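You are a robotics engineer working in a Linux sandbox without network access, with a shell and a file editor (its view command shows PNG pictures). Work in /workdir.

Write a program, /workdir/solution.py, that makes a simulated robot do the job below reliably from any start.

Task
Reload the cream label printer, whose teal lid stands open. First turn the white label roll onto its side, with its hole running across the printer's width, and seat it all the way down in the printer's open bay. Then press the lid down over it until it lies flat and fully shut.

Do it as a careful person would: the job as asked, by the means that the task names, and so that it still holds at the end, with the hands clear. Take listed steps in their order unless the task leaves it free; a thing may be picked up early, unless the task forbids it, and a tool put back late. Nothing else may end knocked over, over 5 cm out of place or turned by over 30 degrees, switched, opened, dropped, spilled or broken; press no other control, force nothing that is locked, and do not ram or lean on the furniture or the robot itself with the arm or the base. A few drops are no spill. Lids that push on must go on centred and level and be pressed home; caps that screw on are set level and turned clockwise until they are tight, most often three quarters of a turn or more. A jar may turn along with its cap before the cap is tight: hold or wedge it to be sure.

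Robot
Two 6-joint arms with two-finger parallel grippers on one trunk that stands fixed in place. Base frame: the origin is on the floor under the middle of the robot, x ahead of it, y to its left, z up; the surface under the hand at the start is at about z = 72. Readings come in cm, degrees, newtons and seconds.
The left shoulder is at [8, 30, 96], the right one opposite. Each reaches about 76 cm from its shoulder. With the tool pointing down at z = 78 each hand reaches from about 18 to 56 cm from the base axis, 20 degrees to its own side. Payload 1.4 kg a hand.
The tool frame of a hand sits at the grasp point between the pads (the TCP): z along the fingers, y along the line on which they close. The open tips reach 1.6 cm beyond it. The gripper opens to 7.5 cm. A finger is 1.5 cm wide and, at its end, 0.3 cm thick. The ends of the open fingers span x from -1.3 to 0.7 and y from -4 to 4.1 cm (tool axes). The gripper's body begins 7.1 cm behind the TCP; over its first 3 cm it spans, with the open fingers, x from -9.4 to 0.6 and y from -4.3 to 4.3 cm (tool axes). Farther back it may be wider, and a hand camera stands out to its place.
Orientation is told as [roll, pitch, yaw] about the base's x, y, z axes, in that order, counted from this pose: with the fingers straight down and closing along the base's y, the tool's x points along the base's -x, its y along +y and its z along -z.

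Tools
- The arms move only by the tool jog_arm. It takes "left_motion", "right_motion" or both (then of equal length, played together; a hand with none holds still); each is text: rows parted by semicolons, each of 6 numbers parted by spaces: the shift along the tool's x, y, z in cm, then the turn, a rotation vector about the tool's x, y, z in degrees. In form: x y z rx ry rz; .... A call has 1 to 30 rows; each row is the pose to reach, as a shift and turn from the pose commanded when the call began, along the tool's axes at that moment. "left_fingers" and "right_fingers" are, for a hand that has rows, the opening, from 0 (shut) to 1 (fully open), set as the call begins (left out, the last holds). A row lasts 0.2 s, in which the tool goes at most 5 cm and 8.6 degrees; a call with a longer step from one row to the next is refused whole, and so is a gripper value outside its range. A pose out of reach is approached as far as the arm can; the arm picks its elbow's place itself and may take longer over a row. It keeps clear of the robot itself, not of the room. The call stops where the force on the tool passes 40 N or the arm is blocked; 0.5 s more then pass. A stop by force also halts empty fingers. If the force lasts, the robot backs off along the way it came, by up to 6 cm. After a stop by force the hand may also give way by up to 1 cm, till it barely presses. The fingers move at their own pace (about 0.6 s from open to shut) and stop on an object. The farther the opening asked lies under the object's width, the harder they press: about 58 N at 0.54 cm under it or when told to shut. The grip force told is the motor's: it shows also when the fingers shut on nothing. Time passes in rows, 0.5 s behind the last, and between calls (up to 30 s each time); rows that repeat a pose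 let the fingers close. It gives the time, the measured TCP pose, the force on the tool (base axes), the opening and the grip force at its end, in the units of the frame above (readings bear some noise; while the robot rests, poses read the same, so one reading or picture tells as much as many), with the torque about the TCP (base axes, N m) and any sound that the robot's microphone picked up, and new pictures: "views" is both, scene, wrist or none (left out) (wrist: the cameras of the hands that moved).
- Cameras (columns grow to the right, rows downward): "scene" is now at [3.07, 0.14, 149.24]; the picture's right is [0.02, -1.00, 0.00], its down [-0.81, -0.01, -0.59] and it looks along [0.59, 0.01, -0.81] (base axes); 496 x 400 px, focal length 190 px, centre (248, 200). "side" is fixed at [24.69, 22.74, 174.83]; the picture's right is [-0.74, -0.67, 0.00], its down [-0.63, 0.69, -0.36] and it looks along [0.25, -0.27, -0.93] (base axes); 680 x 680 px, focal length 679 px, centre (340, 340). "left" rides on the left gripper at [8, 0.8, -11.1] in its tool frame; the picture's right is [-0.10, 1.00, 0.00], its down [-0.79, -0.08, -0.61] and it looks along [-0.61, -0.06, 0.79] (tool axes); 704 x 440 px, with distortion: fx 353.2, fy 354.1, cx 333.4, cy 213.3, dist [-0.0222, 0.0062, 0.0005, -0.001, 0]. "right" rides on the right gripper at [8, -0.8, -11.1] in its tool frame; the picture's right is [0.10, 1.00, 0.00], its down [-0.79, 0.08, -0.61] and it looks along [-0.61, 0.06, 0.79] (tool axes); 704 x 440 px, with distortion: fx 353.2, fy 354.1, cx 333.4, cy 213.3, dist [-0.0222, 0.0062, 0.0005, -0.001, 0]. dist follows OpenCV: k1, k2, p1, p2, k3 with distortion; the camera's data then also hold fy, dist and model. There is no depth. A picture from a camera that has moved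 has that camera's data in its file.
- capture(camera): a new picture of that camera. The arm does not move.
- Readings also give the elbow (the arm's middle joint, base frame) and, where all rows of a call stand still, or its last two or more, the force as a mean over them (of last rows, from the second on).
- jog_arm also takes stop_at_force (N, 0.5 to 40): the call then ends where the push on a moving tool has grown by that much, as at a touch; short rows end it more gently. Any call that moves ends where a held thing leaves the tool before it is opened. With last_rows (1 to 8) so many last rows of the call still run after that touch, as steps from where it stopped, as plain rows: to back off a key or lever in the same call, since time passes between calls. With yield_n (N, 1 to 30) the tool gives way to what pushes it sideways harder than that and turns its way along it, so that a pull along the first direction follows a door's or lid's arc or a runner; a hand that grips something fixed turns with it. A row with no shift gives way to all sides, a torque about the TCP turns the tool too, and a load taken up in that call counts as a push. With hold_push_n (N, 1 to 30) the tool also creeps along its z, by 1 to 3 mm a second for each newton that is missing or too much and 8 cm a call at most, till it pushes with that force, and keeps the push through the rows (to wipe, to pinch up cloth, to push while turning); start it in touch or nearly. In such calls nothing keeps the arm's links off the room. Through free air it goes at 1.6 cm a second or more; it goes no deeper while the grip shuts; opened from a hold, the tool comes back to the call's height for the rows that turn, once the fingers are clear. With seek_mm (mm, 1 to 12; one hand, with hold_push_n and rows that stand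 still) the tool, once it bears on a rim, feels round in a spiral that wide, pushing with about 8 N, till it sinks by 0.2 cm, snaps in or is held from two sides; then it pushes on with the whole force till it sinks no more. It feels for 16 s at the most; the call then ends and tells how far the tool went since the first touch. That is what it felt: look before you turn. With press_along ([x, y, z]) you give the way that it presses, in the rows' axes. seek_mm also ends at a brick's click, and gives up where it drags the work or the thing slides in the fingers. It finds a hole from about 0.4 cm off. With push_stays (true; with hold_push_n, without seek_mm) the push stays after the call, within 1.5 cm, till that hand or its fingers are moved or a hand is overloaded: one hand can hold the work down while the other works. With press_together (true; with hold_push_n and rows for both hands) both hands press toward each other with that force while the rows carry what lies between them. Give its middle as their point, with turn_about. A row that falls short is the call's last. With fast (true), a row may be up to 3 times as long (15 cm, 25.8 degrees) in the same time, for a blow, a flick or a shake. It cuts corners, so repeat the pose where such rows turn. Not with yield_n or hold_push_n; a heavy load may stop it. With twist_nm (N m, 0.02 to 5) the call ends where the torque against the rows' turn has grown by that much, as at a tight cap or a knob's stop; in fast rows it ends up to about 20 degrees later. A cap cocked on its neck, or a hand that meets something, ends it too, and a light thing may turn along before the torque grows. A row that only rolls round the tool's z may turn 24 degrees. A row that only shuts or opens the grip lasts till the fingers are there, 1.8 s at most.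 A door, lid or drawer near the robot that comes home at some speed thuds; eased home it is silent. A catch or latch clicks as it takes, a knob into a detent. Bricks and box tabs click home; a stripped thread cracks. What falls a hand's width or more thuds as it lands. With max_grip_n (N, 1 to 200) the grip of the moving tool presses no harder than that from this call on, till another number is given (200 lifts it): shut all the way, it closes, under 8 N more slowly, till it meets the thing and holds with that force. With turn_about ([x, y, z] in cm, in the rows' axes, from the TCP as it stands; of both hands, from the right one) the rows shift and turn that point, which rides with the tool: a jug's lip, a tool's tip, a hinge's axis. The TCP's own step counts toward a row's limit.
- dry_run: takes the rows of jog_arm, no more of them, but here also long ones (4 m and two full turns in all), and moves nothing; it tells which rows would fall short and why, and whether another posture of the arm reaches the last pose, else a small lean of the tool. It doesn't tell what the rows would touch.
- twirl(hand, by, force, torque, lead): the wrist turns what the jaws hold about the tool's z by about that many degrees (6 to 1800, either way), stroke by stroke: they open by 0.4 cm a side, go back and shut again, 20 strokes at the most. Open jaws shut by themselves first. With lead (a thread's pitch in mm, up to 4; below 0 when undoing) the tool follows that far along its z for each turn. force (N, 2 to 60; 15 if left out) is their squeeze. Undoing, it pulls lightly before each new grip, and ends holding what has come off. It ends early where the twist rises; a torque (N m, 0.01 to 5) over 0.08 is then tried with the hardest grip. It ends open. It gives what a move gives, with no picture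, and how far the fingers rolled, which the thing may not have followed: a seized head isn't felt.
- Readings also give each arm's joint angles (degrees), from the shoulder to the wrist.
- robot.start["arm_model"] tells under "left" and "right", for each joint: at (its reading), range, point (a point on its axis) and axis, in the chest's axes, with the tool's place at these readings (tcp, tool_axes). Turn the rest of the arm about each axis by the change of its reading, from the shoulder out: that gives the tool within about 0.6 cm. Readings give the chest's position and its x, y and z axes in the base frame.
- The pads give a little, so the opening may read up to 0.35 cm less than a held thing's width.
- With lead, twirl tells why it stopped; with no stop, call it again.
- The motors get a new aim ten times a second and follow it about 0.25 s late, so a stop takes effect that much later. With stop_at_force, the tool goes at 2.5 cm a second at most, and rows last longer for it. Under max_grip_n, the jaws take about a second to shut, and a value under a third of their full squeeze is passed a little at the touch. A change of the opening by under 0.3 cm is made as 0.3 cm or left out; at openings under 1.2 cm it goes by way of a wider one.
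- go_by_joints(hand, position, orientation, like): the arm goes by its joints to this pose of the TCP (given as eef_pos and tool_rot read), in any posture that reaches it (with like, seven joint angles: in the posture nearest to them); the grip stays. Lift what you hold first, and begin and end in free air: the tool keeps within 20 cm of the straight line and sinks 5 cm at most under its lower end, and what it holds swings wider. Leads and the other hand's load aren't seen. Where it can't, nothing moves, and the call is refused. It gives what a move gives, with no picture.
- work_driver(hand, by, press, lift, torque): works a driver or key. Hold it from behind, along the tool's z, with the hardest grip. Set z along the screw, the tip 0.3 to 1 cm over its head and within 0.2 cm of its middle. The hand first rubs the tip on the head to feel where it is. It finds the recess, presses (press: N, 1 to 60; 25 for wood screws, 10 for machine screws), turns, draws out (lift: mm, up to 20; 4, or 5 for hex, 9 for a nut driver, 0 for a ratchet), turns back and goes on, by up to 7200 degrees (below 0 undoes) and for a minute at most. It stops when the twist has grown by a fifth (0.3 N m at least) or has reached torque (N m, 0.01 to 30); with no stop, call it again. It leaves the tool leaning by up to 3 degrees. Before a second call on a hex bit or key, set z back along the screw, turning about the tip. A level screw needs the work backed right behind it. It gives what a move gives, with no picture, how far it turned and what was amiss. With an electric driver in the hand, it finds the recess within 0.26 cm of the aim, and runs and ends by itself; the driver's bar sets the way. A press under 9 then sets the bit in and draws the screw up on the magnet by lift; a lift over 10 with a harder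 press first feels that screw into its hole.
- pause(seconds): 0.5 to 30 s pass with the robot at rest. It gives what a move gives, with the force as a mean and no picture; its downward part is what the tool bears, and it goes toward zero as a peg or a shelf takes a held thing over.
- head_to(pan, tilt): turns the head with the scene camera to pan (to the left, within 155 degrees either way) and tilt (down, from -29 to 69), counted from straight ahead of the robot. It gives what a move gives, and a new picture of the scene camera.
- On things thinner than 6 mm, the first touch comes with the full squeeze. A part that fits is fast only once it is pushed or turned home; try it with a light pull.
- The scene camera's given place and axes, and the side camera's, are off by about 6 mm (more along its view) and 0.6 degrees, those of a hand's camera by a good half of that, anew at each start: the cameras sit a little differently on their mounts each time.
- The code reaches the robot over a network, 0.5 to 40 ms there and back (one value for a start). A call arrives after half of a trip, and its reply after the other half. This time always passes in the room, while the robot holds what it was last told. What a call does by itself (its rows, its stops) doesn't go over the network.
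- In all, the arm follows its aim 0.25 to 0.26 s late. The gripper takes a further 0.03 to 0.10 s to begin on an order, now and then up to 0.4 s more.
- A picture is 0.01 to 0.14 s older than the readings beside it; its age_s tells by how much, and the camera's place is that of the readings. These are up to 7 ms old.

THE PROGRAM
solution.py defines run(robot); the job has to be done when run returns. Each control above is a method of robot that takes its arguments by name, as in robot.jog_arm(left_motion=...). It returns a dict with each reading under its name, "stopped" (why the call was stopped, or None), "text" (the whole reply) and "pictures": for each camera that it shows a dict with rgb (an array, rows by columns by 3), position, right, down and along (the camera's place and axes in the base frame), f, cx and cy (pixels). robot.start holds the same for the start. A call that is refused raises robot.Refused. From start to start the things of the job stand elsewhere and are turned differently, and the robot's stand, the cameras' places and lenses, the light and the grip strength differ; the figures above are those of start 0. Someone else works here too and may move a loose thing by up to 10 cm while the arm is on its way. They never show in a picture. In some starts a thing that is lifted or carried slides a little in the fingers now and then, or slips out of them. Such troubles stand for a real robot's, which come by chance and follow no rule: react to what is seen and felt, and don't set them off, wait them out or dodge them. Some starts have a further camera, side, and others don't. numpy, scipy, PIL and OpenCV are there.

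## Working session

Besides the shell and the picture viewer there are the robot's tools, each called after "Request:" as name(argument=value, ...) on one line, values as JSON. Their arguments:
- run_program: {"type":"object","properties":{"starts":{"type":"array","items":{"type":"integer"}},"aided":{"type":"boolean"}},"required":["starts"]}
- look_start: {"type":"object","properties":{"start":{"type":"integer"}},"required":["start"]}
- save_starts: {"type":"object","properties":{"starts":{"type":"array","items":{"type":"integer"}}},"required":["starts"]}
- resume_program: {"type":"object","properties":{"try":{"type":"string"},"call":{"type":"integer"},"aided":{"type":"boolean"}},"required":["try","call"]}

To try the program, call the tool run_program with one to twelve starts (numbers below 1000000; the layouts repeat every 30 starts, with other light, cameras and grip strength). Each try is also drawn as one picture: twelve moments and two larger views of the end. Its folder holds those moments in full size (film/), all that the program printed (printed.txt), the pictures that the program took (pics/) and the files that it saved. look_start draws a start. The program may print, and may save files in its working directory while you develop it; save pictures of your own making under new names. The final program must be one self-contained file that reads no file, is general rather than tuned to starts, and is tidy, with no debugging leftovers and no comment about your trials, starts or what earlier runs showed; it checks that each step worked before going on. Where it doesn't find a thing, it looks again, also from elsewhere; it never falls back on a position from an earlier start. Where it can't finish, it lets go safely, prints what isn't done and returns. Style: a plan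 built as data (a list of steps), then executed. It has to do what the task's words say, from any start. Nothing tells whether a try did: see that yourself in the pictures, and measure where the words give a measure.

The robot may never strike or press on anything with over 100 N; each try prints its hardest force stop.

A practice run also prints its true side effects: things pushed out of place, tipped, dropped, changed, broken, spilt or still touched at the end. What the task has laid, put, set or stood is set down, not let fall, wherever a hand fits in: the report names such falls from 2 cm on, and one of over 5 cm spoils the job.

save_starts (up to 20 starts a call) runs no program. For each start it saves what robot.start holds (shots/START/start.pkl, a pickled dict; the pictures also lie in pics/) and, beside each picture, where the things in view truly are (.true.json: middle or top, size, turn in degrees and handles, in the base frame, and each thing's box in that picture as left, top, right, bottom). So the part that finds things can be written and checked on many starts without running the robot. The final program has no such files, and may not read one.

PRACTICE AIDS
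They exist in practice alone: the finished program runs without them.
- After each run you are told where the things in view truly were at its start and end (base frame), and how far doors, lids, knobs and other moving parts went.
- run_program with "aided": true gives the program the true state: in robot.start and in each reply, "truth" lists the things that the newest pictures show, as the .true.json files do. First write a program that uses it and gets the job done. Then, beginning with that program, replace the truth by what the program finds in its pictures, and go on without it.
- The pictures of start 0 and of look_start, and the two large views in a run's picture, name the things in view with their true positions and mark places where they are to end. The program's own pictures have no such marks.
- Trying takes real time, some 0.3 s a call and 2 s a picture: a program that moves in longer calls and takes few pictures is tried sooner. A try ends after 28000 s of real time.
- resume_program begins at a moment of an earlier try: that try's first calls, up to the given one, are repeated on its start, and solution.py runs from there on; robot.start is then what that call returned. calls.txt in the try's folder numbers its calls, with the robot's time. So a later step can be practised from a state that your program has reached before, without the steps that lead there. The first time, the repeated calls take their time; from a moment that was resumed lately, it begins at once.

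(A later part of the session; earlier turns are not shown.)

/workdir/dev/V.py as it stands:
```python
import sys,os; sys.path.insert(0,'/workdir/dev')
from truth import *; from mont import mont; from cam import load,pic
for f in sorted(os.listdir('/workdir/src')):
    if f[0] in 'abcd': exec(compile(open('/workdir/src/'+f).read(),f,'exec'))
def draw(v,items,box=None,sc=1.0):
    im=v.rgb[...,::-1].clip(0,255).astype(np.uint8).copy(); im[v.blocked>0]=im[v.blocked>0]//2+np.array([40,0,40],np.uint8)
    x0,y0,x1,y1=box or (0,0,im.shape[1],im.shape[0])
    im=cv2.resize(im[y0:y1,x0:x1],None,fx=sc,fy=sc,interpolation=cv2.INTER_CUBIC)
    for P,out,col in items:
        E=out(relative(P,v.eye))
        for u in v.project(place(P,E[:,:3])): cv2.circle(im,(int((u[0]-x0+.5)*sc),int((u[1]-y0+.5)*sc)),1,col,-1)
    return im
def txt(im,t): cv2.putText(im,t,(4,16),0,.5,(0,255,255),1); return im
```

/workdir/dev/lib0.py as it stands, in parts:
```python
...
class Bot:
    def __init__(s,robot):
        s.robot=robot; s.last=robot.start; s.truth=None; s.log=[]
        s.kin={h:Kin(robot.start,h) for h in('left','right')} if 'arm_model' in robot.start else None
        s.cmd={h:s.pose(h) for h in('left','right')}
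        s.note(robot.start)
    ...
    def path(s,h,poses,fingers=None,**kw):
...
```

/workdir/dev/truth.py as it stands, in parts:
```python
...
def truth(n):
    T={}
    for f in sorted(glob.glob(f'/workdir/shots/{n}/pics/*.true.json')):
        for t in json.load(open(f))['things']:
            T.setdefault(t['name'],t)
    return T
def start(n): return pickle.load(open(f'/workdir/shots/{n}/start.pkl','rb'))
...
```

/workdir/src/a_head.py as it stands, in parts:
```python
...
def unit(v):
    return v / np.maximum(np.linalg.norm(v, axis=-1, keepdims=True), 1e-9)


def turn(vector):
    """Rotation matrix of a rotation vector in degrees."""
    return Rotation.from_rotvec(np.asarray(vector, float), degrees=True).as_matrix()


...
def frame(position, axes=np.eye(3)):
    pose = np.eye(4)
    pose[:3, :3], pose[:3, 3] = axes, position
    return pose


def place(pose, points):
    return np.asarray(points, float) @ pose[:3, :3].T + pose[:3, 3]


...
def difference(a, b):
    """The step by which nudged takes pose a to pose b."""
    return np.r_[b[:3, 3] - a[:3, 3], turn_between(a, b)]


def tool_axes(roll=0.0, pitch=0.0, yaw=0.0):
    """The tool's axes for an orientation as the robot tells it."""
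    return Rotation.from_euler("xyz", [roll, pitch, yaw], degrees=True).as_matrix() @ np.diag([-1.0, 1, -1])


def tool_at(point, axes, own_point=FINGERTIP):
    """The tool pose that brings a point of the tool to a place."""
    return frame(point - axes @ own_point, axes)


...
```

```bash
cd /workdir; cat dev/e1.py dev/e2.py dev/e3.py dev/truth.py dev/cam.py dev/show.py dev/mont.py dev/a.py; cat shots/0/pics/*scene*.true.json | head -80; ls shots/0 shots/0/pics runs/004_start0 runs/004_start0/pics
```

```text
def run(robot):
    b=Bot(robot); h='right'
    c=np.array(b.truth['label roll']['centre']); pr=np.array(b.truth['label printer']['centre'])
    R=from_rpy([0,0,0])
    g=np.array([c[0]-0.3,c[1]+2.6,79.2+1.6+1.5])
    b.move(h,g+[0,0,5],R,fingers=0.7); b.say(h,'over')
    b.move(h,g,R); b.say(h,'near'); b.settle(h,g,R,n=7); b.cap(h)
    b.move(h,b.cmd[h][0]-[0,0,3.7],lin=0.7,stop_at_force=12); b.say(h,'in'); b.cap(h); b.roll()
    b.grip(h,0); b.say(h,'grip'); b.cap(h); b.roll()
    b.move(h,b.cmd[h][0]+[0,0,3.5],lin=1.5); b.say(h,'lift'); b.roll()
    t=np.array([pr[0]-14,pr[1]-20,82])
    b.move(h,t,from_rpy([85,0,0]),lin=2,ang=6); b.say(h,'turned'); b.cap(h); b.roll()
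    b.move(h,t-[0,0,2.5],lin=0.5); b.say(h,'down'); b.roll()
    for i in range(4):
        b.move(h,b.cmd[h][0]-[0,0,0.5],lin=0.5,hold=2); b.say(h,'down'); b.roll()
    b.cap(h);b.cap('scene')
    b.grip(h,0.5); b.say(h,'open'); b.roll(); b.cap(h)
    b.move(h,b.cmd[h][0]-4*b.cmd[h][1][:,2],lin=1); b.say(h,'out'); b.roll(); b.cap(h)
    b.note(robot.pause(seconds=5)); b.roll()
    b.note(robot.pause(seconds=5)); b.roll()
def run(robot):
    b=Bot(robot)
    # right camera looks at left finger side-on
    b.go('right',[31,-11,94],from_rpy([85,0,0]))
    b.go('left',[33,3,92],from_rpy([0,0,0])); b.say('left')
    b.cap('right')
    b.move('left',[33,1,92],fingers=0,hold=4); b.say('left'); b.cap('right'); b.cap('left')
    b.move('left',[33,3,92],from_rpy([0,0,-70]),hold=1); b.say('left'); b.cap('right')
    b.grip('left',1); b.cap('right'); b.say('left')
    b.say('right')
def run(robot):
    b=Bot(robot); h='left'
    piv=np.array(b.truth['printer lid']['pivot']); pr=np.array(b.truth['label printer']['centre'])
    def lidpt(th,a,bb,y=0):
        t=np.radians(th); return piv+a*np.array([-np.cos(t),0,np.sin(t)])+bb*np.array([np.sin(t),0,np.cos(t)])+[0,y,0]
    def lid():
        b.note(robot.capture(camera='scene')); print('    LID',b.truth['printer lid']['now'],b.truth['label printer']['centre'],b.truth['label printer']['yaw'])
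    def tool(tip,p,yaw):
        R=from_rpy([0,-p,yaw]); return tip-R@np.array([0.6,0,1.6]),R
    b.move(h,[pr[0]-10,pr[1]+3,97],from_rpy([0,-15,-10]),fingers=0); b.cap(h)
    yaw=-15
    def at(th,p,s=2.5,pen=0.0):
        R=from_rpy([0,-p,yaw]); return tool(lidpt(th,15,3,5.2)+s*R[:,2]+pen*R[:,0],p,yaw)
    p,R=at(100,70,s=2.5,pen=-3.5)
    b.move(h,p+[-12,3,2],R); b.say(h,'pre'); 
    b.move(h,p,R); b.say(h,'over'); b.cap(h); b.cap('side')
    b.move(h,*at(100,57,pen=0),lin=1); b.settle(h,*at(100,57,pen=0),n=1); b.say(h,'touch'); b.cap(h); lid()
    for th in (95,90,80,70,60,45,30,20,10,5,0):
        pp=np.interp(th,[0,60,90,100],[20,35,52,57])
        b.move(h,*at(th,pp,pen=np.interp(th,[60,90],[0,1.2])),lin=1,ang=3); b.say(h,'th%d'%th); lid()
        if th in(60,20): b.cap(h); b.cap('side')
    for k in range(5):
        b.move(h,b.cmd[h][0]-[0,0,1],lin=1); b.say(h,'press'); lid()
        if 'click' in b.last['text']: print(b.last['text'][:200], b.last.keys())
    b.move(h,b.cmd[h][0]+[0,0,10],lin=2); b.say(h,'up'); lid(); b.cap(h)
    b.move(h,[pr[0]-10,pr[1]+3,97],from_rpy([0,-15,-10])); b.cap(h); b.cap('side')
import json,glob,pickle
def truth(n):
    T={}
    for f in sorted(glob.glob(f'/workdir/shots/{n}/pics/*.true.json')):
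        for t in json.load(open(f))['things']:
            T.setdefault(t['name'],t)
    return T
def start(n): return pickle.load(open(f'/workdir/shots/{n}/start.pkl','rb'))
if __name__=='__main__':
  for n in range(40):
    T=truth(n); s=start(n)
    r=T['label roll'];p=T['label printer'];b=T.get('roll bay',{});l=T['printer lid']
    print(n,'roll',r['centre'],r['size'],r['tilt'],'| pr',p['centre'],p['size'],p['yaw'],'| bay',b.get('top'),b.get('size'),'| lid',l['pivot'],l['now'],l['handles'],list(s['pictures'])[-1], s['left_eef_pos'],s['chest position'])
import json,cv2,numpy as np,glob
def load(path):
    d=json.load(open(path[:-4]+'.json'))
    for k in('position','right','down','along','dist'):
        if k in d: d[k]=np.array(d[k],float)
    d['rgb']=cv2.imread(path)[...,::-1].copy(); return d
def pic(run,name): return load(glob.glob(f'/workdir/runs/{run}*/pics/{name}*.png')[0])
def proj(c,P):
    Q=(np.asarray(P,float)-c['position'])@np.array([c['right'],c['down'],c['along']]).T
    x,y=Q[...,0]/Q[...,2],Q[...,1]/Q[...,2]
    if 'dist' in c:
        k1,k2,p1,p2,k3=c['dist'];r2=x*x+y*y;k=1+k1*r2+k2*r2*r2
        x,y=x*k+2*p1*x*y+p2*(r2+2*x*x),y*k+p1*(r2+2*y*y)+2*p2*x*y
    return np.stack([c['f']*x+c['cx'],c.get('fy',c['f'])*y+c['cy']],-1)
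def rect(c,o,u,v,ur,vr,ppc=25):
    U,V=np.meshgrid(np.arange(ur[0],ur[1],1/ppc),np.arange(vr[0],vr[1],1/ppc))
    uv=proj(c,np.array(o)+U[...,None]*np.array(u)+V[...,None]*np.array(v)).astype(np.float32)
    return cv2.remap(c['rgb'],uv[...,0],uv[...,1],cv2.INTER_CUBIC)
import sys,cv2,glob,os
sys.path.insert(0,'/workdir/dev')
from mont import mont
# show.py run cols scale pics...
run=sys.argv[1];cols=int(sys.argv[2]);sc=float(sys.argv[3])
d=sorted(glob.glob(f'/workdir/runs/{run}*'))[0]
ims=[]
for p in sys.argv[4:]:
    for f in sorted(glob.glob(f'{d}/pics/*{p}*.png')):
        im=cv2.imread(f); im=cv2.resize(im,None,fx=sc,fy=sc,interpolation=cv2.INTER_AREA if sc<1 else cv2.INTER_CUBIC)
        cv2.putText(im,os.path.basename(f)[:-4],(5,18),0,0.6,(0,255,255),2); ims.append(im)
cv2.imwrite('/workdir/dev/m.png',mont(ims,cols))
import sys,cv2,numpy as np
sys.path.insert(0,'dev')
from truth import *
def mont(ims,cols):
    h=max(i.shape[0] for i in ims);w=max(i.shape[1] for i in ims)
    rows=(len(ims)+cols-1)//cols
    M=np.zeros((rows*h,cols*w,3),np.uint8)
    for k,i in enumerate(ims): M[k//cols*h:k//cols*h+i.shape[0],k%cols*w:k%cols*w+i.shape[1]]=i
    return M
if __name__=='__main__':
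  ims=[]
  for n in range(20):
    im=cv2.imread(f'shots/{n}/pics/000_scene.png')
    im=cv2.resize(im[90:300,110:390],None,fx=1.5,fy=1.5,interpolation=cv2.INTER_CUBIC)
    cv2.putText(im,str(n),(5,20),0,0.7,(0,255,255),2)
    ims.append(im)
  cv2.imwrite('dev/m.png',mont(ims,4))
from V import *
import glob
def calib(s,h):
    v=View(s['pictures'][h]);T=frame(s[h+'_eef_pos'],tool_axes(*s[h+'_tool_rot']))
    P,share,seen=fit_edges(v,lambda e:finger_edges(7.5),T,[.3]*6,(20,14,8,5,3,2,2))
    return np.linalg.inv(T)@v.pose, np.linalg.inv(P)@v.pose
def hv(c,nom,mount,w):
    T=camera_pose(c)@np.linalg.inv(nom); v=View(c,T@mount)
    for b in gripper_bodies(w): v.block(place(T,b))
    return v,T
ims=[]
def test(tag,c,s,h,w,Tt,what):
    nom,mount=calib(s,h); v,T=hv(c,nom,mount,w)
    if what=='p': G=frame(np.r_[Tt['label printer']['centre'][:2],72]);out=printer_edges
    else: G=frame(Tt['label roll']['centre']);out=roll_edges
    off=grid(3,3,.3); m=edge_match(v,slope_field(v,22),G,out(relative(G,v.eye)),off)
    P,sh,seen=fit_edges(v,out,shifted(G,off[m.argmax()]),[2,2,2,4,4,4],(14,10,6,4,3,2,2))
    Ttrue=G@np.linalg.inv(P)@T
    print(tag,h,what,'share',round(sh,2),seen,'tool true-read',difference(T,Ttrue).round(2))
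    return txt(draw(v,[(P,out,(0,0,255))],sc=.8),tag)
for run,n,L in(('003',0,[('002_r',7.5,'r'),('002_r',7.5,'p'),('004_r',7.5,'r'),('004_r',7.5,'p'),('016_l',7.5,'p'),('018_l',7.5,'p')]),('007',3,[('002_l',0,'p'),('030_l',0,'p'),('050_l',0,'p'),('052_l',0,'p'),('052_l',0,'r'),('022_l',0,'p')])):
    s=start(n);Tt=truth(n)
    for nm,w,what in L:
        h='left' if nm[-1]=='l' else 'right'
        ims.append(test(run+nm,pic(run,nm),s,h,w,Tt,what))
cv2.imwrite('dev/m.png',mont(ims,3))
for n in (1,2,4,7,8,9,11,12,13,14,19,22,23,26,27,29,31,32):
    s=start(n);test(str(n),s['pictures']['left'],s,'left',7.5,truth(n),'p')
{"time_s": 0.0, "things": [{"name": "label roll", "centre": [39.1, -5.7, 75.6], "size": [8.0, 8.0, 7.2], "yaw": -168.0, "tilt": 0, "foot_top_z": [72.0, 79.2], "box": [254, 221, 274, 246]}, {"name": "roll bay", "top": [56.5, 12.0, 73.2], "size": [8.0, 10.0], "yaw": -90.0}, {"name": "printer lid", "centre": [67.5, 12.0, 87.9], "handles": [[69.3, 12.0, 95.9]], "moves": "turns", "axis": [0.0, 1.0, 0.0], "pivot": [64.2, 12.0, 80.6], "now": 100.0, "shut_open": [0.0, 100.0], "box": [206, 147, 242, 181]}, {"name": "print button", "centre": [44.8, 7.8, 81.4], "handles": [[44.8, 7.8, 81.9]], "moves": "slides", "axis": [0.0, 0.0, -1.0], "now": -0.0, "shut_open": [0.0, 0.3]}, {"name": "scrubbing brush", "centre": [60.7, 28.0, 76.2], "size": [16.3, 6.3, 8.4], "yaw": 0.0, "tilt": 0, "foot_top_z": [72.0, 80.4], "handles": [[59.7, 28.0, 79.5]], "box": [187, 180, 202, 209]}, {"name": "label printer", "centre": [51.0, 12.0, 76.2], "size": [15.0, 26.0, 8.5], "yaw": -90.0, "tilt": 0, "foot_top_z": [72.0, 80.5], "box": [203, 182, 242, 234]}, {"name": "lot card", "centre": [40.0, -50.0, 72.0], "size": [12.7, 7.6, 0.0], "yaw": -90.0, "tilt": 0, "foot_top_z": [72.0, 72.0], "box":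 [347, 229, 382, 245]}, {"name": "sponge", "centre": [59.0, 38.0, 73.6], "corners": [[63.9, 40.2, 72.3], [55.1, 41.7, 72.3], [54.1, 35.8, 73.7], [62.9, 34.3, 74.9]], "top_z": 75.2, "box": [168, 196, 180, 208]}, {"name": "label printer cord", "centre": [64.2, 25.6, 76.9], "corners": [[72.0, 26.0, 75.3], [67.3, 29.6, 78.7], [59.9, 23.8, 74.9], [59.0, 19.5, 74.0]], "top_z": 80.5, "box": [191, 177, 208, 198]}, {"name": "pulp punnet", "centre": [65.0, -27.0, 75.2], "size": [13.5, 18.5, 6.5], "yaw": -92.0, "tilt": 0, "foot_top_z": [72.0, 78.5], "box": [290, 169, 321, 205]}, {"name": "stamp drawer", "centre": [41.8, -32.0, 59.3], "handles": [[22.0, -32.0, 61.0]], "moves": "slides", "axis": [-1.0, 0.0, 0.0], "now": 0.0, "shut_open": [0.0, 38.0], "box": [270, 272, 372, 287]}, {"name": "sweet potato", "centre": [65.0, -41.1, 74.2], "size": [10.9, 5.2, 4.4], "yaw": 6.0, "tilt": 0, "foot_top_z": [72.0, 76.4]}, {"name": "sweet potato", "centre": [65.0, -47.6, 74.3], "size": [11.7, 5.2, 4.6], "yaw": 2.0, "tilt": 0, "foot_top_z": [72.0, 76.6]}, {"name": "label drawer", "centre": [41.8, 14.5, 59.3], "handles": [[22.0, 14.5, 61.0]], "moves": "slides", "axis": [-1.0, 0.0, 0.0], "now": 0.0, "shut_open": [0.0, 38.0], "box": [165, 271, 268, 285]}, {"name": "red cull tub", "centre": [64.5, -8.0, 78.0], "size": [17.0, 22.0, 12.0], "yaw": -90.0, "tilt": 0, "foot_top_z": [72.0, 84.0], "box": [248, 159, 289, 207]}, {"name": "sweet potato", "centre": [65.0, -53.9, 74.3], "size": [12.5, 5.3, 4.7], "yaw": -2.0, "tilt": 0, "foot_top_z": [72.0, 76.7], "box": [351, 182, 363, 200]}]}runs/004_start0:
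calls.txt
film
film.png
pics
printed.txt
solution.py

runs/004_start0/pics:
000_left.json
000_left.png
000_right.json
000_right.png
000_scene.json
000_scene.png
000_side.json
000_side.png
007_right.json
007_right.png
009_right.json
009_right.png
010_side.json
010_side.png
012_right.json
012_right.png
013_side.json
013_side.png
015_side.json
015_side.png
018_right.json
018_right.png
019_side.json
019_side.png
021_side.json
021_side.png
023_side.json
023_side.png
025_side.json
025_side.png
028_side.json
028_side.png
030_side.json
030_side.png
031_right.json
031_right.png
032_scene.json
032_scene.png
034_side.json
034_side.png
035_right.json
035_right.png
037_side.json
037_side.png
038_right.json
038_right.png
041_side.json
041_side.png
044_side.json
044_side.png

shots/0:
pics
start.pkl

shots/0/pics:
000_left.json
000_left.png
000_left.true.json
000_right.json
000_right.png
000_right.true.json
000_scene.json
000_scene.png
000_scene.true.json
000_side.json
000_side.png
000_side.true.json
```

View /workdir/start0/pics/000_side.png

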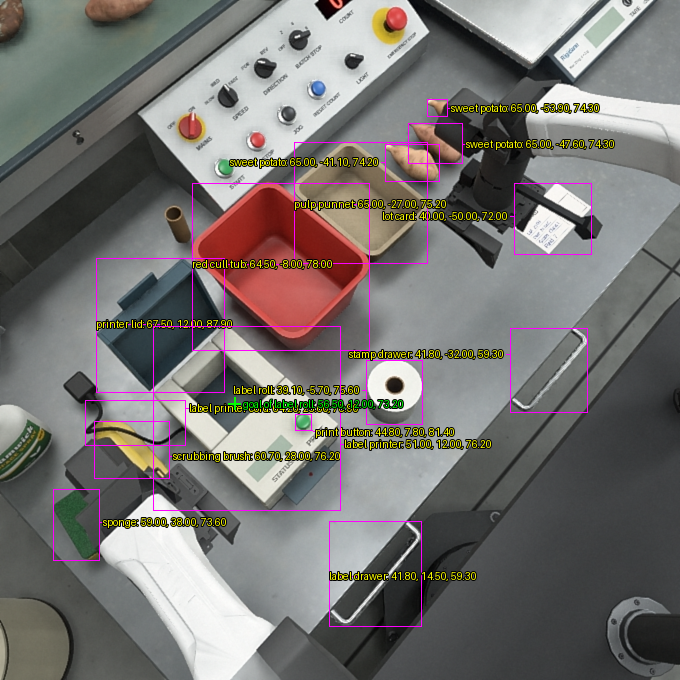

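```bash
cd /workdir; python3 - <<'E'
import sys; sys.path.insert(0,'dev')
from truth import *
import numpy as np
s=start(0)
for h in('left','right'):
    m=s['arm_model'][h]
    for k,v in m.items(): print(h,k,np.round(v,2).tolist())
print([k for k in s])
for n in range(30):
    T=truth(n);r=T['label roll']['centre'];p=T['label printer']['centre']
    print(n,p[:2],r[:2],np.round(np.subtract(r,p)[:2],1), round(np.hypot(r[0]-6,r[1]+30),1), start(n)['chest position'])
E
cat runs/004_start0/printed.txt | cut -c1-220
```

```text
left at [0.29, 26.69, 0.0, 93.15, 60.08, 89.87, -0.23]
left range [[-148.0, 173.0], [-88.0, 118.0], [0.0, 0.0], [2.0, 175.0], [-88.0, 88.0], [2.0, 178.0], [-118.0, 118.0]]
left point [[6.0, 30.0, -4.09], [8.0, 29.99, 0.0], [8.0, 29.99, 0.0], [19.86, 29.93, 23.59], [44.1, 29.81, 16.6], [48.06, 29.79, 9.2], [44.11, 29.8, 5.67]]
left axis [[0.0, 0.0, -1.0], [0.0, 1.0, 0.0], [0.0, 0.0, 0.0], [0.0, 1.0, 0.0], [0.0, 1.0, 0.0], [1.0, -0.0, 0.0], [-0.0, 0.0, 1.0]]
over       t=2.6 cmd [38.8 -3.1 87.3] [0. 0. 0.] at [38.95, -3.44, 87.45] [0.4, -0.5, 0.1] F [-5.2, -6.0, -1.1] w 5.29 0.0 q [35.4, 44.7, 0.0, 66.5, 68.2, 90.0, 35.4] stop None 
near       t=3.5 cmd [38.8 -3.1 82.3] [0. 0. 0.] at [39.12, -3.16, 82.77] [0.5, -0.7, 0.1] F [-0.5, -1.5, 2.3] w 5.29 0.0 q [35.6, 47.7, 0.0, 72.0, 59.5, 90.0, 35.5] stop None 
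   err [-0.32  0.06 -0.47] [-0.5  0.7 -0.1]
   err [ 0.13 -0.01  0.15] [ 0.1 -0.2  0.2]
   err [0.1  0.01 0.14] [ 0.2 -0.2 -0. ]
   err [-0.05  0.    0.03] [ 0.1 -0.   0.1]
in         t=7.7 cmd [38.71 -3.04 78.42] [-0.2  0.3  0.1] at [38.83, -2.84, 80.19] [0.3, -0.5, 0.0] F [1.6, 0.9, 5.8] w 5.29 0.1 q [36.1, 49.9, 0.0, 74.1, 55.4, 90.1, 36.1] stop None 
   ROLL {'centre': [39.1, -5.7, 75.6], 'size': [8.0, 8.0, 7.2], 'yaw': -168.0, 'tilt': 0, 'foot_top_z': [72.0, 79.2]}
grip       t=9.3 cmd [38.71 -3.04 78.42] [-0.2  0.3  0.1] at [38.7, -2.94, 80.0] [0.1, 0.0, 0.0] F [2.5, 2.3, 6.1] w 3.08 58.4 q [36.1, 50.2, 0.0, 74.2, 55.5, 89.9, 36.1] stop None 
   ROLL {'centre': [39.2, -5.8, 75.6], 'size': [8.0, 8.0, 7.2], 'yaw': -165.0, 'tilt': 0, 'foot_top_z': [72.0, 79.2]}
lift       t=10.6 cmd [38.71 -3.04 81.92] [-0.2  0.3  0.1] at [38.42, -3.2, 80.68] [-0.6, 1.0, 0.0] F [-3.5, -3.4, -4.2] w 3.05 58.0 q [36.0, 50.0, 0.0, 73.1, 58.1, 89.9, 36.0] stop None 
   ROLL {'centre': [38.8, -6.0, 76.1], 'size': [8.0, 8.0, 7.2], 'yaw': -166.0, 'tilt': 3, 'foot_top_z': [72.3, 79.9]}
turned     t=14.1 cmd [37. -8. 82.] [85.  0.  0.] at [37.34, -7.89, 81.38] [83.4, 0.4, -2.2] F [0.5, -1.2, -0.8] w 3.05 58.4 q [8.8, 53.7, 0.0, 126.4, -58.9, 12.8, 59.8] stop None 
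   ROLL {'centre': [38.1, -3.4, 78.0], 'size': [8.0, 8.0, 7.2], 'yaw': -179.0, 'tilt': 85, 'foot_top_z': [72.9, 83.0]}
down       t=15.7 cmd [37.  -8.  79.5] [85.  0.  0.] at [37.11, -7.96, 79.61] [84.2, 0.4, -0.9] F [-1.7, -0.5, 2.1] w 3.05 58.1 q [8.8, 58.4, 0.0, 124.3, -61.3, 11.3, 59.6] stop None 
   ROLL {'centre': [37.8, -3.5, 76.3], 'size': [8.0, 8.0, 7.2], 'yaw': -178.0, 'tilt': 85, 'foot_top_z': [71.2, 81.3]}
down       t=16.9 cmd [37. -8. 79.] [85.  0.  0.] at [37.05, -7.96, 79.49] [84.8, -0.6, -0.2] F [-2.5, 0.4, 3.4] w 3.05 57.8 q [8.8, 59.3, 0.0, 123.7, -63.0, 10.4, 59.8] stop None 
   ROLL {'centre': [37.8, -3.4, 76.2], 'size': [8.0, 8.0, 7.2], 'yaw': -178.0, 'tilt': 86, 'foot_top_z': [71.2, 81.3]}
down       t=18.1 cmd [37.  -8.  78.5] [85.  0.  0.] at [37.08, -7.9, 79.36] [85.4, -1.0, 0.6] F [-1.5, -0.8, 4.2] w 3.05 57.6 q [8.9, 60.2, 0.0, 122.9, -64.0, 9.5, 60.3] stop None 
   ROLL {'centre': [37.8, -3.4, 76.2], 'size': [8.0, 8.0, 7.2], 'yaw': -177.0, 'tilt': 87, 'foot_top_z': [71.2, 81.2]}
down       t=19.2 cmd [37. -8. 78.] [85.  0.  0.] at [37.11, -7.94, 79.23] [86.0, -1.6, 1.4] F [0.2, -1.4, 6.4] w 3.05 58.1 q [8.8, 61.0, 0.0, 122.0, -64.9, 8.5, 60.6] stop None 
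   ROLL {'centre': [37.8, -3.4, 76.2], 'size': [8.0, 8.0, 7.2], 'yaw': -176.0, 'tilt': 87, 'foot_top_z': [71.1, 81.2]}
down       t=20.4 cmd [37.  -8.  77.5] [85.  0.  0.] at [37.1, -7.93, 79.08] [86.5, -2.3, 2.0] F [-0.4, -1.6, 7.2] w 3.05 57.9 q [8.9, 62.0, 0.0, 121.3, -66.8, 7.8, 61.4] stop None 
   ROLL {'centre': [37.8, -3.4, 76.1], 'size': [8.0, 8.0, 7.2], 'yaw': -176.0, 'tilt': 88, 'foot_top_z': [71.1, 81.1]}
open       t=22.0 cmd [37.  -8.  77.5] [85.  0.  0.] at [36.79, -7.99, 78.56] [86.6, -1.1, 2.2] F [-0.3, 0.7, 4.7] w 3.78 3.1 q [8.8, 63.2, 0.0, 121.2, -67.0, 7.5, 61.8] stop None 
   ROLL {'centre': [37.6, -3.5, 76.0], 'size': [8.0, 8.0, 7.2], 'yaw': -176.0, 'tilt': 90, 'foot_top_z': [71.0, 81.0]}
out        t=23.8 cmd [ 37.   -11.98  77.85] [85.  0.  0.] at [36.63, -11.73, 78.62] [87.5, 0.4, 1.7] F [0.6, 2.7, -0.4] w 3.78 2.1 q [2.9, 58.2, 0.0, 117.2, -20.6, 2.8, 25.7] stop None 
   ROLL {'centre': [37.4, -7.1, 76.0], 'size': [8.0, 8.0, 7.2], 'yaw': -178.0, 'tilt': 90, 'foot_top_z': [71.1, 80.9]}
   ROLL {'centre': [37.4, -7.1, 76.0], 'size': [8.0, 8.0, 7.2], 'yaw': -178.0, 'tilt': 90, 'foot_top_z': [71.1, 80.9]}
   ROLL {'centre': [37.4, -7.1, 76.0], 'size': [8.0, 8.0, 7.2], 'yaw': -178.0, 'tilt': 90, 'foot_top_z': [71.1, 80.9]}Traceback (most recent call last):
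  File "<stdin>", line 7, in <module>
    return _wrapfunc(a, 'round', decimals=decimals, out=out)
    return _wrapit(obj, method, *args, **kwds)
    result = getattr(arr, method)(*args, **kwds)
numpy._core._exceptions._UFuncOutputCastingError: Cannot cast ufunc 'multiply' output from dtype('float64') to dtype('bool') with casting rule 'same_kind'
```

```bash
cd /workdir; python3 dev/show.py 004 3 0.75 009_right 012_right 018_right 031_right 035_right 038_right
```

```text
(no output)
```

View /workdir/dev/m.png

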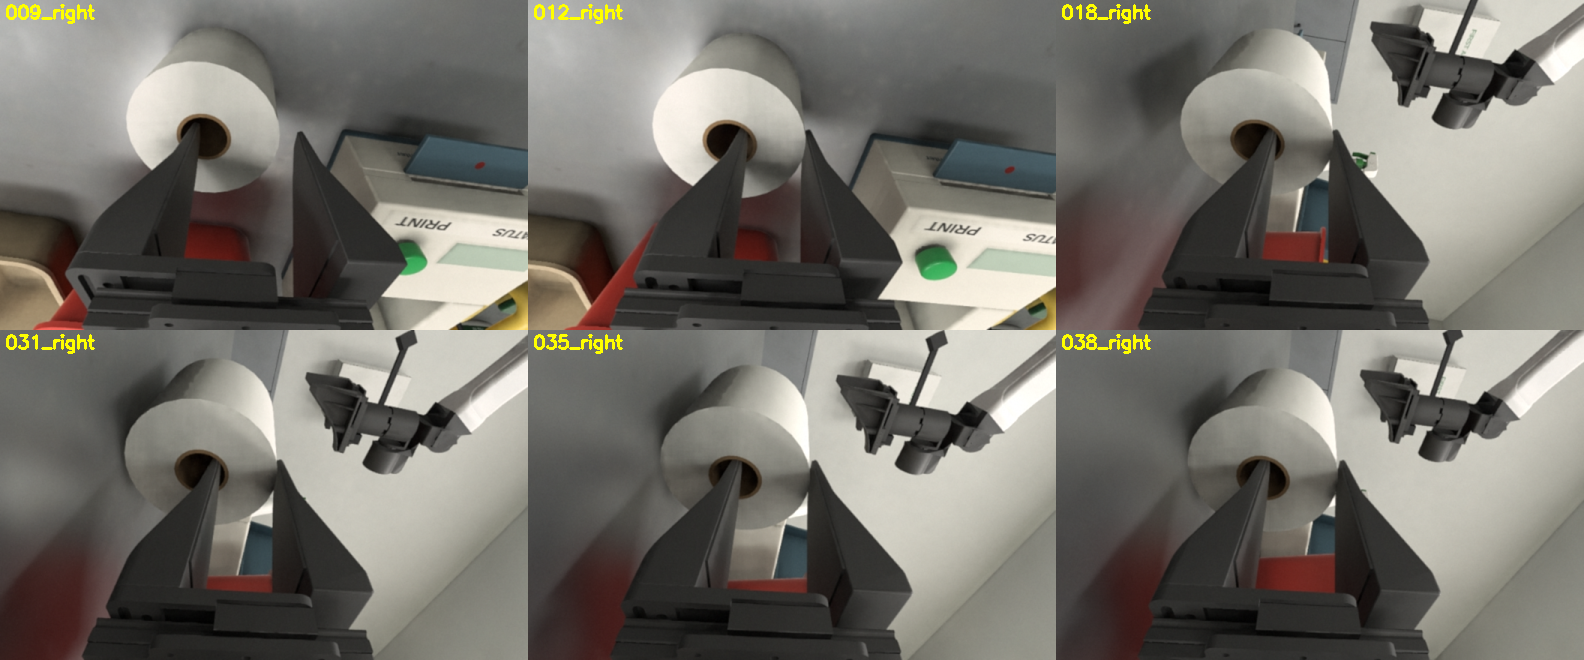

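```bash
cd /workdir; python3 - <<'E'
import sys; sys.path.insert(0,'dev')
from truth import *
import numpy as np
s=start(0)
for h in('left','right'):
    m=s['arm_model'][h]
    for k,v in m.items(): print(h,k,v if k not in('at','range','point','axis') or h=='right' else '')
print([k for k in s])
for n in range(30):
    T=truth(n);r=T['label roll']['centre'];p=T['label printer']['centre']
    print(n,p[:2],r[:2],np.round(np.subtract(r,p)[:2],1), round(np.hypot(r[0]-6,r[1]+30),1), start(n)['chest position'],start(n)['left_eef_pos'])
E
```

```text
left at 
left range 
left point 
left axis 
left slides [False, False, False, False, False, False, False]
left tcp [39.73, 29.81, -7.44]
left tool_axes [[-1.0, 0.009, -0.0014], [0.009, 1.0, -0.0023], [0.0014, -0.0023, -1.0]]
right at [-0.26, 26.81, 0.0, 93.22, 59.69, 90.47, -0.25]
right range [[-148.0, 173.0], [-88.0, 118.0], [0.0, 0.0], [2.0, 175.0], [-88.0, 88.0], [2.0, 178.0], [-118.0, 118.0]]
right point [[6.0, -30.0, -4.09], [8.0, -30.01, 0.0], [8.0, -30.01, 0.0], [19.91, -30.06, 23.56], [44.12, -30.17, 16.49], [48.11, -30.19, 9.11], [44.17, -30.2, 5.56]]
right axis [[0.0, 0.0, 1.0], [0.0046, 1.0, 0.0], [0.0, 0.0, 0.0], [0.0046, 1.0, 0.0], [0.0046, 1.0, 0.0], [-1.0, 0.0046, -0.0048], [0.0048, -0.0082, -1.0]]
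right slides [False, False, False, False, False, False, False]
right tcp [39.84, -30.31, -7.56]
right tool_axes [[-1.0, 0.0001, -0.0048], [0.0002, 1.0, -0.0082], [0.0048, -0.0082, -1.0]]
['stopped', 'text', 'clock', 'left_eef_pos', 'left_tool_rot', 'left_ft_force', 'left_wrist_torque', 'left_gripper_width', 'left_finger_force', 'left_joint angles', 'left_elbow', 'right_eef_pos', 'right_tool_rot', 'right_ft_force', 'right_wrist_torque', 'right_gripper_width', 'right_finger_force', 'right_joint angles', 'right_elbow', 'chest position', 'chest axes', 'head pan, tilt', 'pictures', 'arm_model']
0 [51.0, 12.0] [39.1, -5.7] [-11.9 -17.7] 41.1 [0.01, -0.01, 96.0] [39.73, 29.8, 88.56]
1 [46.0, 12.0] [34.8, -21.9] [-11.2 -33.9] 29.9 [-0.0, -0.01, 95.99] [39.74, 30.07, 88.6]
2 [46.0, 12.0] [38.5, -11.7] [ -7.5 -23.7] 37.3 [0.01, -0.0, 96.0] [39.73, 29.73, 88.63]
3 [51.0, 7.0] [42.9, -13.8] [ -8.1 -20.8] 40.3 [-0.0, -0.0, 95.99] [39.35, 29.99, 89.33]
4 [46.0, 12.0] [25.1, 0.7] [-20.9 -11.3] 36.2 [0.02, -0.0, 96.0] [39.79, 29.75, 88.62]
5 [51.0, 7.0] [34.6, -17.5] [-16.4 -24.5] 31.2 [-0.0, -0.01, 95.99] [39.79, 30.14, 88.58]
6 [51.0, 12.0] [35.3, -8.2] [-15.7 -20.2] 36.5 [-0.0, -0.01, 96.0] [39.77, 29.98, 88.52]
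7 [41.0, 12.0] [32.5, -19.3] [ -8.5 -31.3] 28.6 [-0.0, 0.01, 96.0] [39.67, 30.04, 88.51]
8 [46.0, 12.0] [30.1, -10.5] [-15.9 -22.5] 31.0 [-0.01, -0.0, 96.02] [39.82, 30.31, 88.47]
9 [46.0, 12.0] [30.4, -20.5] [-15.6 -32.5] 26.2 [-0.0, 0.01, 96.02] [39.8, 29.85, 88.53]
10 [46.0, 7.0] [39.7, -27.4] [ -6.3 -34.4] 33.8 [-0.02, -0.01, 96.0] [39.91, 29.84, 88.51]
11 [41.0, 12.0] [29.9, -12.9] [-11.1 -24.9] 29.4 [-0.01, 0.01, 96.01] [39.85, 30.04, 89.48]
12 [46.0, 12.0] [34.1, -8.2] [-11.9 -20.2] 35.6 [-0.01, -0.02, 96.0] [39.8, 30.11, 88.58]
13 [46.0, 12.0] [34.5, -10.1] [-11.5 -22.1] 34.8 [-0.01, 0.01, 96.0] [39.84, 30.0, 88.59]
14 [46.0, 12.0] [30.1, -21.6] [-15.9 -33.6] 25.5 [0.0, -0.0, 95.99] [39.76, 30.07, 88.51]
15 [51.0, 12.0] [32.6, -4.9] [-18.4 -16.9] 36.6 [-0.01, 0.01, 96.0] [39.87, 30.28, 88.54]
16 [41.0, 7.0] [32.1, -22.5] [ -8.9 -29.5] 27.2 [0.01, -0.01, 95.98] [39.97, 29.73, 89.32]
17 [41.0, 7.0] [33.4, -11.0] [ -7.6 -18. ] 33.3 [0.02, -0.01, 95.99] [39.74, 30.01, 88.58]
18 [41.0, 7.0] [26.7, -7.6] [-14.3 -14.6] 30.5 [0.0, -0.01, 96.01] [39.8, 30.27, 88.5]
19 [51.0, 17.0] [30.0, -3.3] [-21.  -20.3] 35.9 [-0.0, -0.0, 96.01] [39.67, 29.97, 88.5]
20 [46.0, 12.0] [35.7, -3.3] [-10.3 -15.3] 39.9 [-0.01, -0.01, 95.98] [39.73, 29.83, 88.5]
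21 [51.0, 7.0] [35.9, -13.0] [-15.1 -20. ] 34.4 [0.0, 0.01, 95.99] [39.79, 30.29, 88.54]
22 [46.0, 17.0] [23.6, 1.6] [-22.4 -15.4] 36.2 [0.01, -0.01, 96.0] [39.93, 30.02, 88.54]
23 [46.0, 17.0] [29.0, -11.3] [-17.  -28.3] 29.6 [-0.01, -0.01, 96.0] [39.76, 29.98, 88.5]
24 [46.0, 12.0] [24.7, -11.6] [-21.3 -23.6] 26.2 [-0.0, -0.0, 95.98] [39.66, 29.97, 88.5]
25 [46.0, 12.0] [26.5, -11.1] [-19.5 -23.1] 27.9 [0.01, -0.0, 96.0] [39.93, 30.15, 88.53]
26 [41.0, 12.0] [23.1, -7.0] [-17.9 -19. ] 28.7 [-0.01, -0.02, 96.01] [39.78, 29.96, 88.47]
27 [46.0, 17.0] [28.6, -4.7] [-17.4 -21.7] 33.9 [0.01, 0.0, 96.0] [39.64, 30.27, 88.67]
28 [46.0, 12.0] [36.2, -15.0] [ -9.8 -27. ] 33.7 [-0.01, 0.0, 95.98] [39.8, 29.97, 88.59]
29 [51.0, 17.0] [37.3, -9.3] [-13.7 -26.3] 37.5 [-0.0, 0.02, 96.01] [39.77, 30.28, 88.67]
```

```bash
cd /workdir; cat > src/e_chain.py <<'E'

# ---------------------------------------------------------------- the arms

class Chain:
    """An arm's joints, built from the robot's own model of it."""

    def __init__(self, start, side):
        model = start["arm_model"][side]
        chest = frame(start["chest position"], np.transpose(start["chest axes"]))
        ranges = np.array(model["range"])
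        self.used = np.flatnonzero(ranges[:, 1] > ranges[:, 0])
        self.low, self.high = ranges[self.used].T
        self.zero = np.array(model["at"])[self.used]
        self.points = place(chest, model["point"])[self.used]
        self.axes = unit(np.array(model["axis"]) @ chest[:3, :3].T)[self.used]
        axes = Rotation.from_matrix(np.transpose(model["tool_axes"])).as_matrix()
        self.tool = chest @ frame(model["tcp"], axes)

    def forward(self, angles):
        """The tool's pose, and its motion per radian of each joint."""
        link, points, axes = np.eye(4), [], []
        turns = turn(self.axes * (angles - self.zero)[:, None])
        for point, axis, joint in zip(self.points, self.axes, turns):
            points.append(place(link, point))
            axes.append(link[:3, :3] @ axis)
            link = link @ frame(point - joint @ point, joint)
        tool = link @ self.tool
        return tool, np.vstack([np.cross(axes, tool[:3, 3] - points).T, np.transpose(axes)])

    def solve(self, pose, angles):
        """Joint angles near the given ones that reach the pose, or None."""
        weights = np.array([1, 1, 1, 15, 15, 15.0])
        for _ in range(25):
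            tool, jacobian = self.forward(angles)
            error = difference(tool, pose) * np.r_[1, 1, 1, np.radians([1, 1, 1])] * weights
            if np.linalg.norm(error) < 0.05:
                return angles
            jacobian = jacobian * weights[:, None]
            step = np.degrees(np.linalg.solve(jacobian.T @ jacobian + 0.2 * np.eye(6), jacobian.T @ error))
            angles = np.clip(angles + step * min(1, 25 / np.abs(step).max()), self.low, self.high)
        return None

    def leeway(self, poses):
        """The least room (degrees) that the joints keep to their limits at these poses; -1 if out of reach."""
        angles, room = self.zero, 90.0
        for pose in poses:
            angles = self.solve(pose, angles)
            if angles is None:
                return -1.0
            room = min(room, (angles - self.low).min(), (self.high - angles).min())
        return room
E
sed -i "s/if f\[0\] in 'abcd'/if f[0] in 'abcdefgh' and f.endswith('.py')/" dev/V.py
cat > dev/a.py <<'E'
from V import *
import time
s=start(0); R=Chain(s,'right'); L=Chain(s,'left')
def laid(c,head,tilt,back=0,up=0):
    A=turn((head-90)*Z)@tool_axes(tilt,0,0)
    return frame(np.r_[c,76.2]+A@np.array([0,2.45,-4.2-back])+up*Z,A)
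t=time.time()
for c in([26,-8],[26,2],[31,-3],[36,-8],[36,2],[40,-8]):
  print(c)
  for tilt in (75,80,85):
    row=[]
    for head in range(50,131,10):
        mid=frame([c[0],c[1]-3,82],turn((head-90)*Z)@tool_axes(45,0,0))
        q=R.solve(mid,R.zero)
        q=R.solve(laid(c,head,tilt),q) if q is not None else None
        row.append('%3d:%-22s'%(head,'-' if q is None else ' '.join('%d'%a for a in q[[0,1,2,3,4]])))
    print('  ',tilt,' '.join(row))
print(time.time()-t)
E
cd dev && python3 a.py
```

```text
[26, -8]
   75  50:-                       60:-                       70:-                       80:5 47 159 -72 21         90:5 40 146 -28 16        100:7 44 129 16 15         110:9 52 111 49 18         120:12 60 97 71 23         130:15 66 84 86 28        
   80  50:-                       60:-                       70:-                       80:-                       90:4 46 146 -36 10        100:6 50 124 26 10         110:8 59 105 63 15         120:11 67 91 82 21         130:-                     
   85  50:-                       60:-                       70:-                       80:-                       90:3 53 146 -54 6         100:5 59 115 49 6          110:7 68 97 81 13          120:-                      130:-                     
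[26, 2]
   75  50:-                       60:-                       70:-                       80:-                       90:27 50 146 -76 30       100:26 47 137 -50 21       110:26 47 122 -12 16       120:27 54 101 33 15        130:29 66 77 70 18        
   80  50:-                       60:-                       70:-                       80:-                       90:-                      100:25 53 137 -66 17       110:25 51 123 -21 11       120:26 60 96 43 10         130:28 74 69 85 15        
   85  50:-                       60:-                       70:-                       80:-                       90:-                      100:-                      110:24 56 125 -43 6        120:25 68 85 65 6          130:-                     
[31, -3]
   75  50:-                       60:-                       70:-                       80:15 49 147 -75 29        90:14 46 137 -46 20       100:14 46 122 -6 15        110:15 55 100 38 15        120:17 66 78 73 19         130:-                     
   80  50:-                       60:-                       70:-                       80:-                       90:13 52 137 -63 16       100:13 50 122 -12 10       110:14 61 94 50 11         120:16 73 70 87 16         130:-                     
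   85  50:-                       60:-                       70:-                       80:-                       90:12 62 136 -86 13       100:12 54 124 -28 5        110:14 70 84 74 7          120:-                      130:-                     
[36, -8]
   75  50:-                       60:-                       70:4 49 146 -72 28         80:3 46 136 -44 20         90:4 47 120 -3 15         100:5 56 98 42 15          110:7 68 75 75 19          120:-                      130:-                     
   80  50:-                       60:-                       70:-                       80:2 52 136 -60 16         90:3 51 120 -8 10         100:4 62 91 54 11          110:-                      120:-                      130:-                     
   85  50:-                       60:-                       70:-                       80:1 61 135 -83 12         90:2 54 121 -21 5         100:3 72 80 78 7           110:-                      120:-                      130:-                     
[36, 2]
   75  50:-                       60:-                       70:23 53 140 -82 45        80:21 51 133 -67 34        90:20 51 123 -46 24       100:19 53 109 -15 17       110:20 60 86 30 15         120:21 77 52 77 17         130:-                     
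   80  50:-                       60:-                       70:-                       80:20 58 132 -81 31        90:19 57 123 -62 21       100:18 56 111 -29 13       110:19 64 84 33 10         120:-                      130:-                     
   85  50:-                       60:-                       70:-                       80:-                       90:18 64 121 -80 19       100:18 62 112 -53 9        110:19 69 78 42 5          120:-                      130:-                     
[40, -8]
   75  50:-                       60:5 52 144 -82 38         70:3 49 136 -63 28         80:3 48 125 -35 19         90:3 52 108 5 15          100:4 62 83 52 15          110:-                      120:-                      130:-                     
   80  50:-                       60:-                       70:2 56 136 -78 24         80:2 54 126 -51 15         90:2 55 108 1 10          100:4 69 75 65 11          110:-                      120:-                      130:-                     
   85  50:-                       60:-                       70:-                       80:1 61 125 -74 12         90:2 58 109 -10 5         100:-                      110:-                      120:-                      130:-                     
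0.7427988052368164
```

```bash
cd /workdir; cat > dev/a.py <<'E'
from V import *
import time
s=start(0); R=Chain(s,'right'); L=Chain(s,'left')
def laid(c,head,tilt,back=0,up=0):
    A=turn((head-90)*Z)@tool_axes(tilt,0,0)
    return frame(np.r_[c,76.2]+A@np.array([0,2.45,-4.2-back])+up*Z,A)
def q2s(q): return '-' if q is None else ' '.join('%d'%a for a in q)
for c in([26,-8],[26,2],[31,-3],[31,-8],[36,-8],[36,2],[40,-8],[33,-15]):
  print(c)
  for lean in (10,20,30):
    row=[]
    for head in range(70,111,10):
        A=tool_axes(0,-lean,head-90)
        qs=[L.solve(tool_at(np.r_[c,z],A),L.zero) for z in (78.5,91)]
        row.append('%3d:%-14s/%-14s'%(head,*[q2s(None if q is None else q[[2,3,5]]) for q in qs]))
    print('  ',lean,' '.join(row))
for c in ([46.5,17],[46.5,7],[51.5,12],[56.5,17],[56.5,7]):
  for lean in (20,25,30,35):
    A=tool_axes(0,-lean,0)
    print(c,lean,[q2s(L.solve(tool_at(np.r_[c,z],A),L.zero)) for z in (80,89,92)])
E
cd dev && python3 a.py
```

```text
[26, -8]
   10  70:85 43 40      /67 68 40        80:85 44 50      /67 69 50        90:85 46 60      /67 71 60       100:85 47 70      /67 72 70       110:85 49 80      /67 74 80      
   20  70:97 31 42      /80 56 42        80:95 34 52      /78 59 52        90:92 39 63      /75 63 63       100:90 43 73      /72 68 73       110:87 48 84      /69 73 84      
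   30  70:107 18 43     /92 44 43        80:103 25 54     /88 50 54        90:98 32 65      /83 57 65       100:93 40 77      /77 65 77       110:87 48 88      /70 73 88      
[26, 2]
   10  70:112 31 32     /96 58 32        80:112 32 42     /96 59 42        90:112 33 52     /96 60 52       100:112 35 62     /96 61 62       110:112 37 72     /96 63 72      
   20  70:122 19 34     /106 47 34       80:121 22 45     /105 50 45       90:119 26 55     /103 53 55      100:117 30 66     /101 57 66      110:115 34 76     /99 61 76      
   30  70:132 7 35      /116 37 35       80:129 12 47     /113 41 47       90:125 18 58     /110 47 58      100:121 25 70     /106 53 70      110:117 33 81     /102 60 81     
[31, -3]
   10  70:90 40 31      /73 65 31        80:90 41 41      /73 66 41        90:91 42 50      /73 67 50       100:91 44 60      /73 68 60       110:91 45 70      /73 70 70      
   20  70:103 26 32     /87 51 32        80:101 29 42     /85 54 42        90:99 33 53      /83 58 53       100:97 37 63      /81 62 63       110:95 41 74      /78 66 74      
   30  70:114 12 33     /99 38 33        80:111 17 44     /96 43 44        90:107 23 55     /92 49 55       100:103 31 66     /87 56 66       110:98 39 78      /82 63 78      
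[31, -8]
   10  70:75 47 35      /54 72 35        80:75 48 44      /54 74 44        90:75 50 54      /54 75 54       100:75 51 64      /54 76 64       110:75 53 74      /55 78 74      
   20  70:89 33 36      /72 57 36        80:87 36 46      /70 61 46        90:85 40 57      /67 65 57       100:82 45 67      /63 69 67       110:79 50 78      /60 74 78      
   30  70:101 18 36     /86 43 36        80:97 24 47      /82 49 47        90:93 31 58      /77 56 58       100:87 39 70      /71 63 70       110:81 48 82      /63 72 82      
[36, -8]
   10  70:61 53 30      /31 82 30        80:61 54 40      /31 83 40        90:61 55 50      /31 85 50       100:61 57 59      /31 86 59       110:61 58 69      /31 88 69      
   20  70:79 36 31      /60 61 31        80:77 39 41      /57 64 41        90:74 43 51      /54 68 51       100:71 48 62      /50 73 62       110:68 53 72      /44 79 72      
   30  70:93 20 31      /78 44 31        80:89 25 41      /74 50 41        90:85 32 52      /68 56 52       100:79 40 64      /61 64 64       110:73 48 75      /52 73 75      
[36, 2]
   10  70:92 39 21      /75 63 21        80:92 39 31      /75 64 31        90:92 40 41      /75 65 41       100:92 42 51      /75 66 51       110:92 43 60      /75 68 60      
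   20  70:105 23 22     /89 49 22        80:104 26 32     /88 51 32        90:102 29 43     /87 54 43       100:101 32 53     /84 57 53       110:98 36 64      /82 61 64      
   30  70:117 8 23      /103 35 23       80:115 12 33     /100 38 33       90:112 17 44     /97 43 44       100:108 23 55     /93 49 55       110:104 30 66     /88 56 66      
[40, -8]
   10  70:44 61 27      /-               80:44 62 36      /-               90:44 63 46      /-              100:45 64 56      /-              110:45 66 66      /-             
   20  70:68 40 27      /45 66 27        80:66 43 37      /42 70 37        90:63 47 48      /37 75 48       100:60 52 58      /29 82 58       110:56 57 69      /-             
   30  70:85 23 27      /69 47 27        80:81 28 37      /65 52 37        90:77 34 48      /58 58 48       100:71 42 59      /50 67 59       110:63 51 71      /38 78 71      
[33, -15]
   10  70:27 70 37      /-               80:28 71 47      /-               90:28 73 57      /-              100:28 74 67      /-              110:28 76 77      /-             
   20  70:58 47 38      /24 79 38        80:55 51 48      /-               90:50 57 59      /-              100:45 63 69      /-              110:38 70 80      /-             
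   30  70:75 31 38      /57 55 38        80:70 37 49      /49 63 49        90:63 46 60      /38 73 60       100:54 55 72      /-              110:42 67 83      /-             
[46.5, 17] 20 ['18 32 100 27 96 17', '18 25 89 45 96 17', '18 25 83 52 96 17']
[46.5, 17] 25 ['19 29 107 19 98 17', '19 21 96 38 98 17', '19 20 91 44 98 17']
[46.5, 17] 30 ['20 26 113 11 99 17', '20 17 103 30 99 17', '20 16 98 36 99 17']
[46.5, 17] 35 ['21 24 119 2 101 17', '21 14 109 22 101 17', '21 12 105 29 101 17']
[46.5, 7] 20 ['30 41 85 35 100 29', '30 36 73 53 100 29', '30 35 67 59 100 29']
[46.5, 7] 25 ['31 38 92 27 102 29', '31 31 81 45 102 29', '31 30 75 51 102 29']
[46.5, 7] 30 ['33 35 99 19 105 29', '33 27 88 37 105 29', '33 26 83 43 105 29']
[46.5, 7] 35 ['34 32 105 11 108 29', '34 24 95 29 108 29', '34 22 90 36 108 29']
[51.5, 12] 20 ['22 46 77 37 97 21', '22 41 64 55 97 21', '22 41 57 62 97 21']
[51.5, 12] 25 ['23 42 85 28 99 21', '23 36 74 46 99 21', '23 35 68 52 99 21']
[51.5, 12] 30 ['24 38 93 20 101 21', '24 31 82 37 101 21', '24 30 77 43 101 21']
[51.5, 12] 35 ['24 35 100 11 103 20', '24 28 90 28 103 20', '24 26 85 35 103 20']
[56.5, 17] 20 ['14 53 63 43 95 14', '14 51 47 61 95 14', '14 53 35 71 95 14']
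[56.5, 17] 25 ['15 48 74 33 96 14', '15 44 60 50 96 14', '15 44 53 57 96 14']
[56.5, 17] 30 ['15 44 83 23 97 13', '15 38 71 40 97 13', '15 38 65 46 97 13']
[56.5, 17] 35 ['16 41 91 13 99 13', '16 34 81 30 99 13', '16 33 76 36 99 13']
[56.5, 7] 20 ['25 66 39 56 98 23', '-', '-']
[56.5, 7] 25 ['26 58 54 43 100 23', '26 58 34 64 100 23', '-']
[56.5, 7] 30 ['26 53 66 32 103 23', '26 50 52 50 103 23', '26 51 43 58 103 23']
[56.5, 7] 35 ['27 49 75 22 105 23', '27 44 64 39 105 23', '27 43 57 46 105 23']
```

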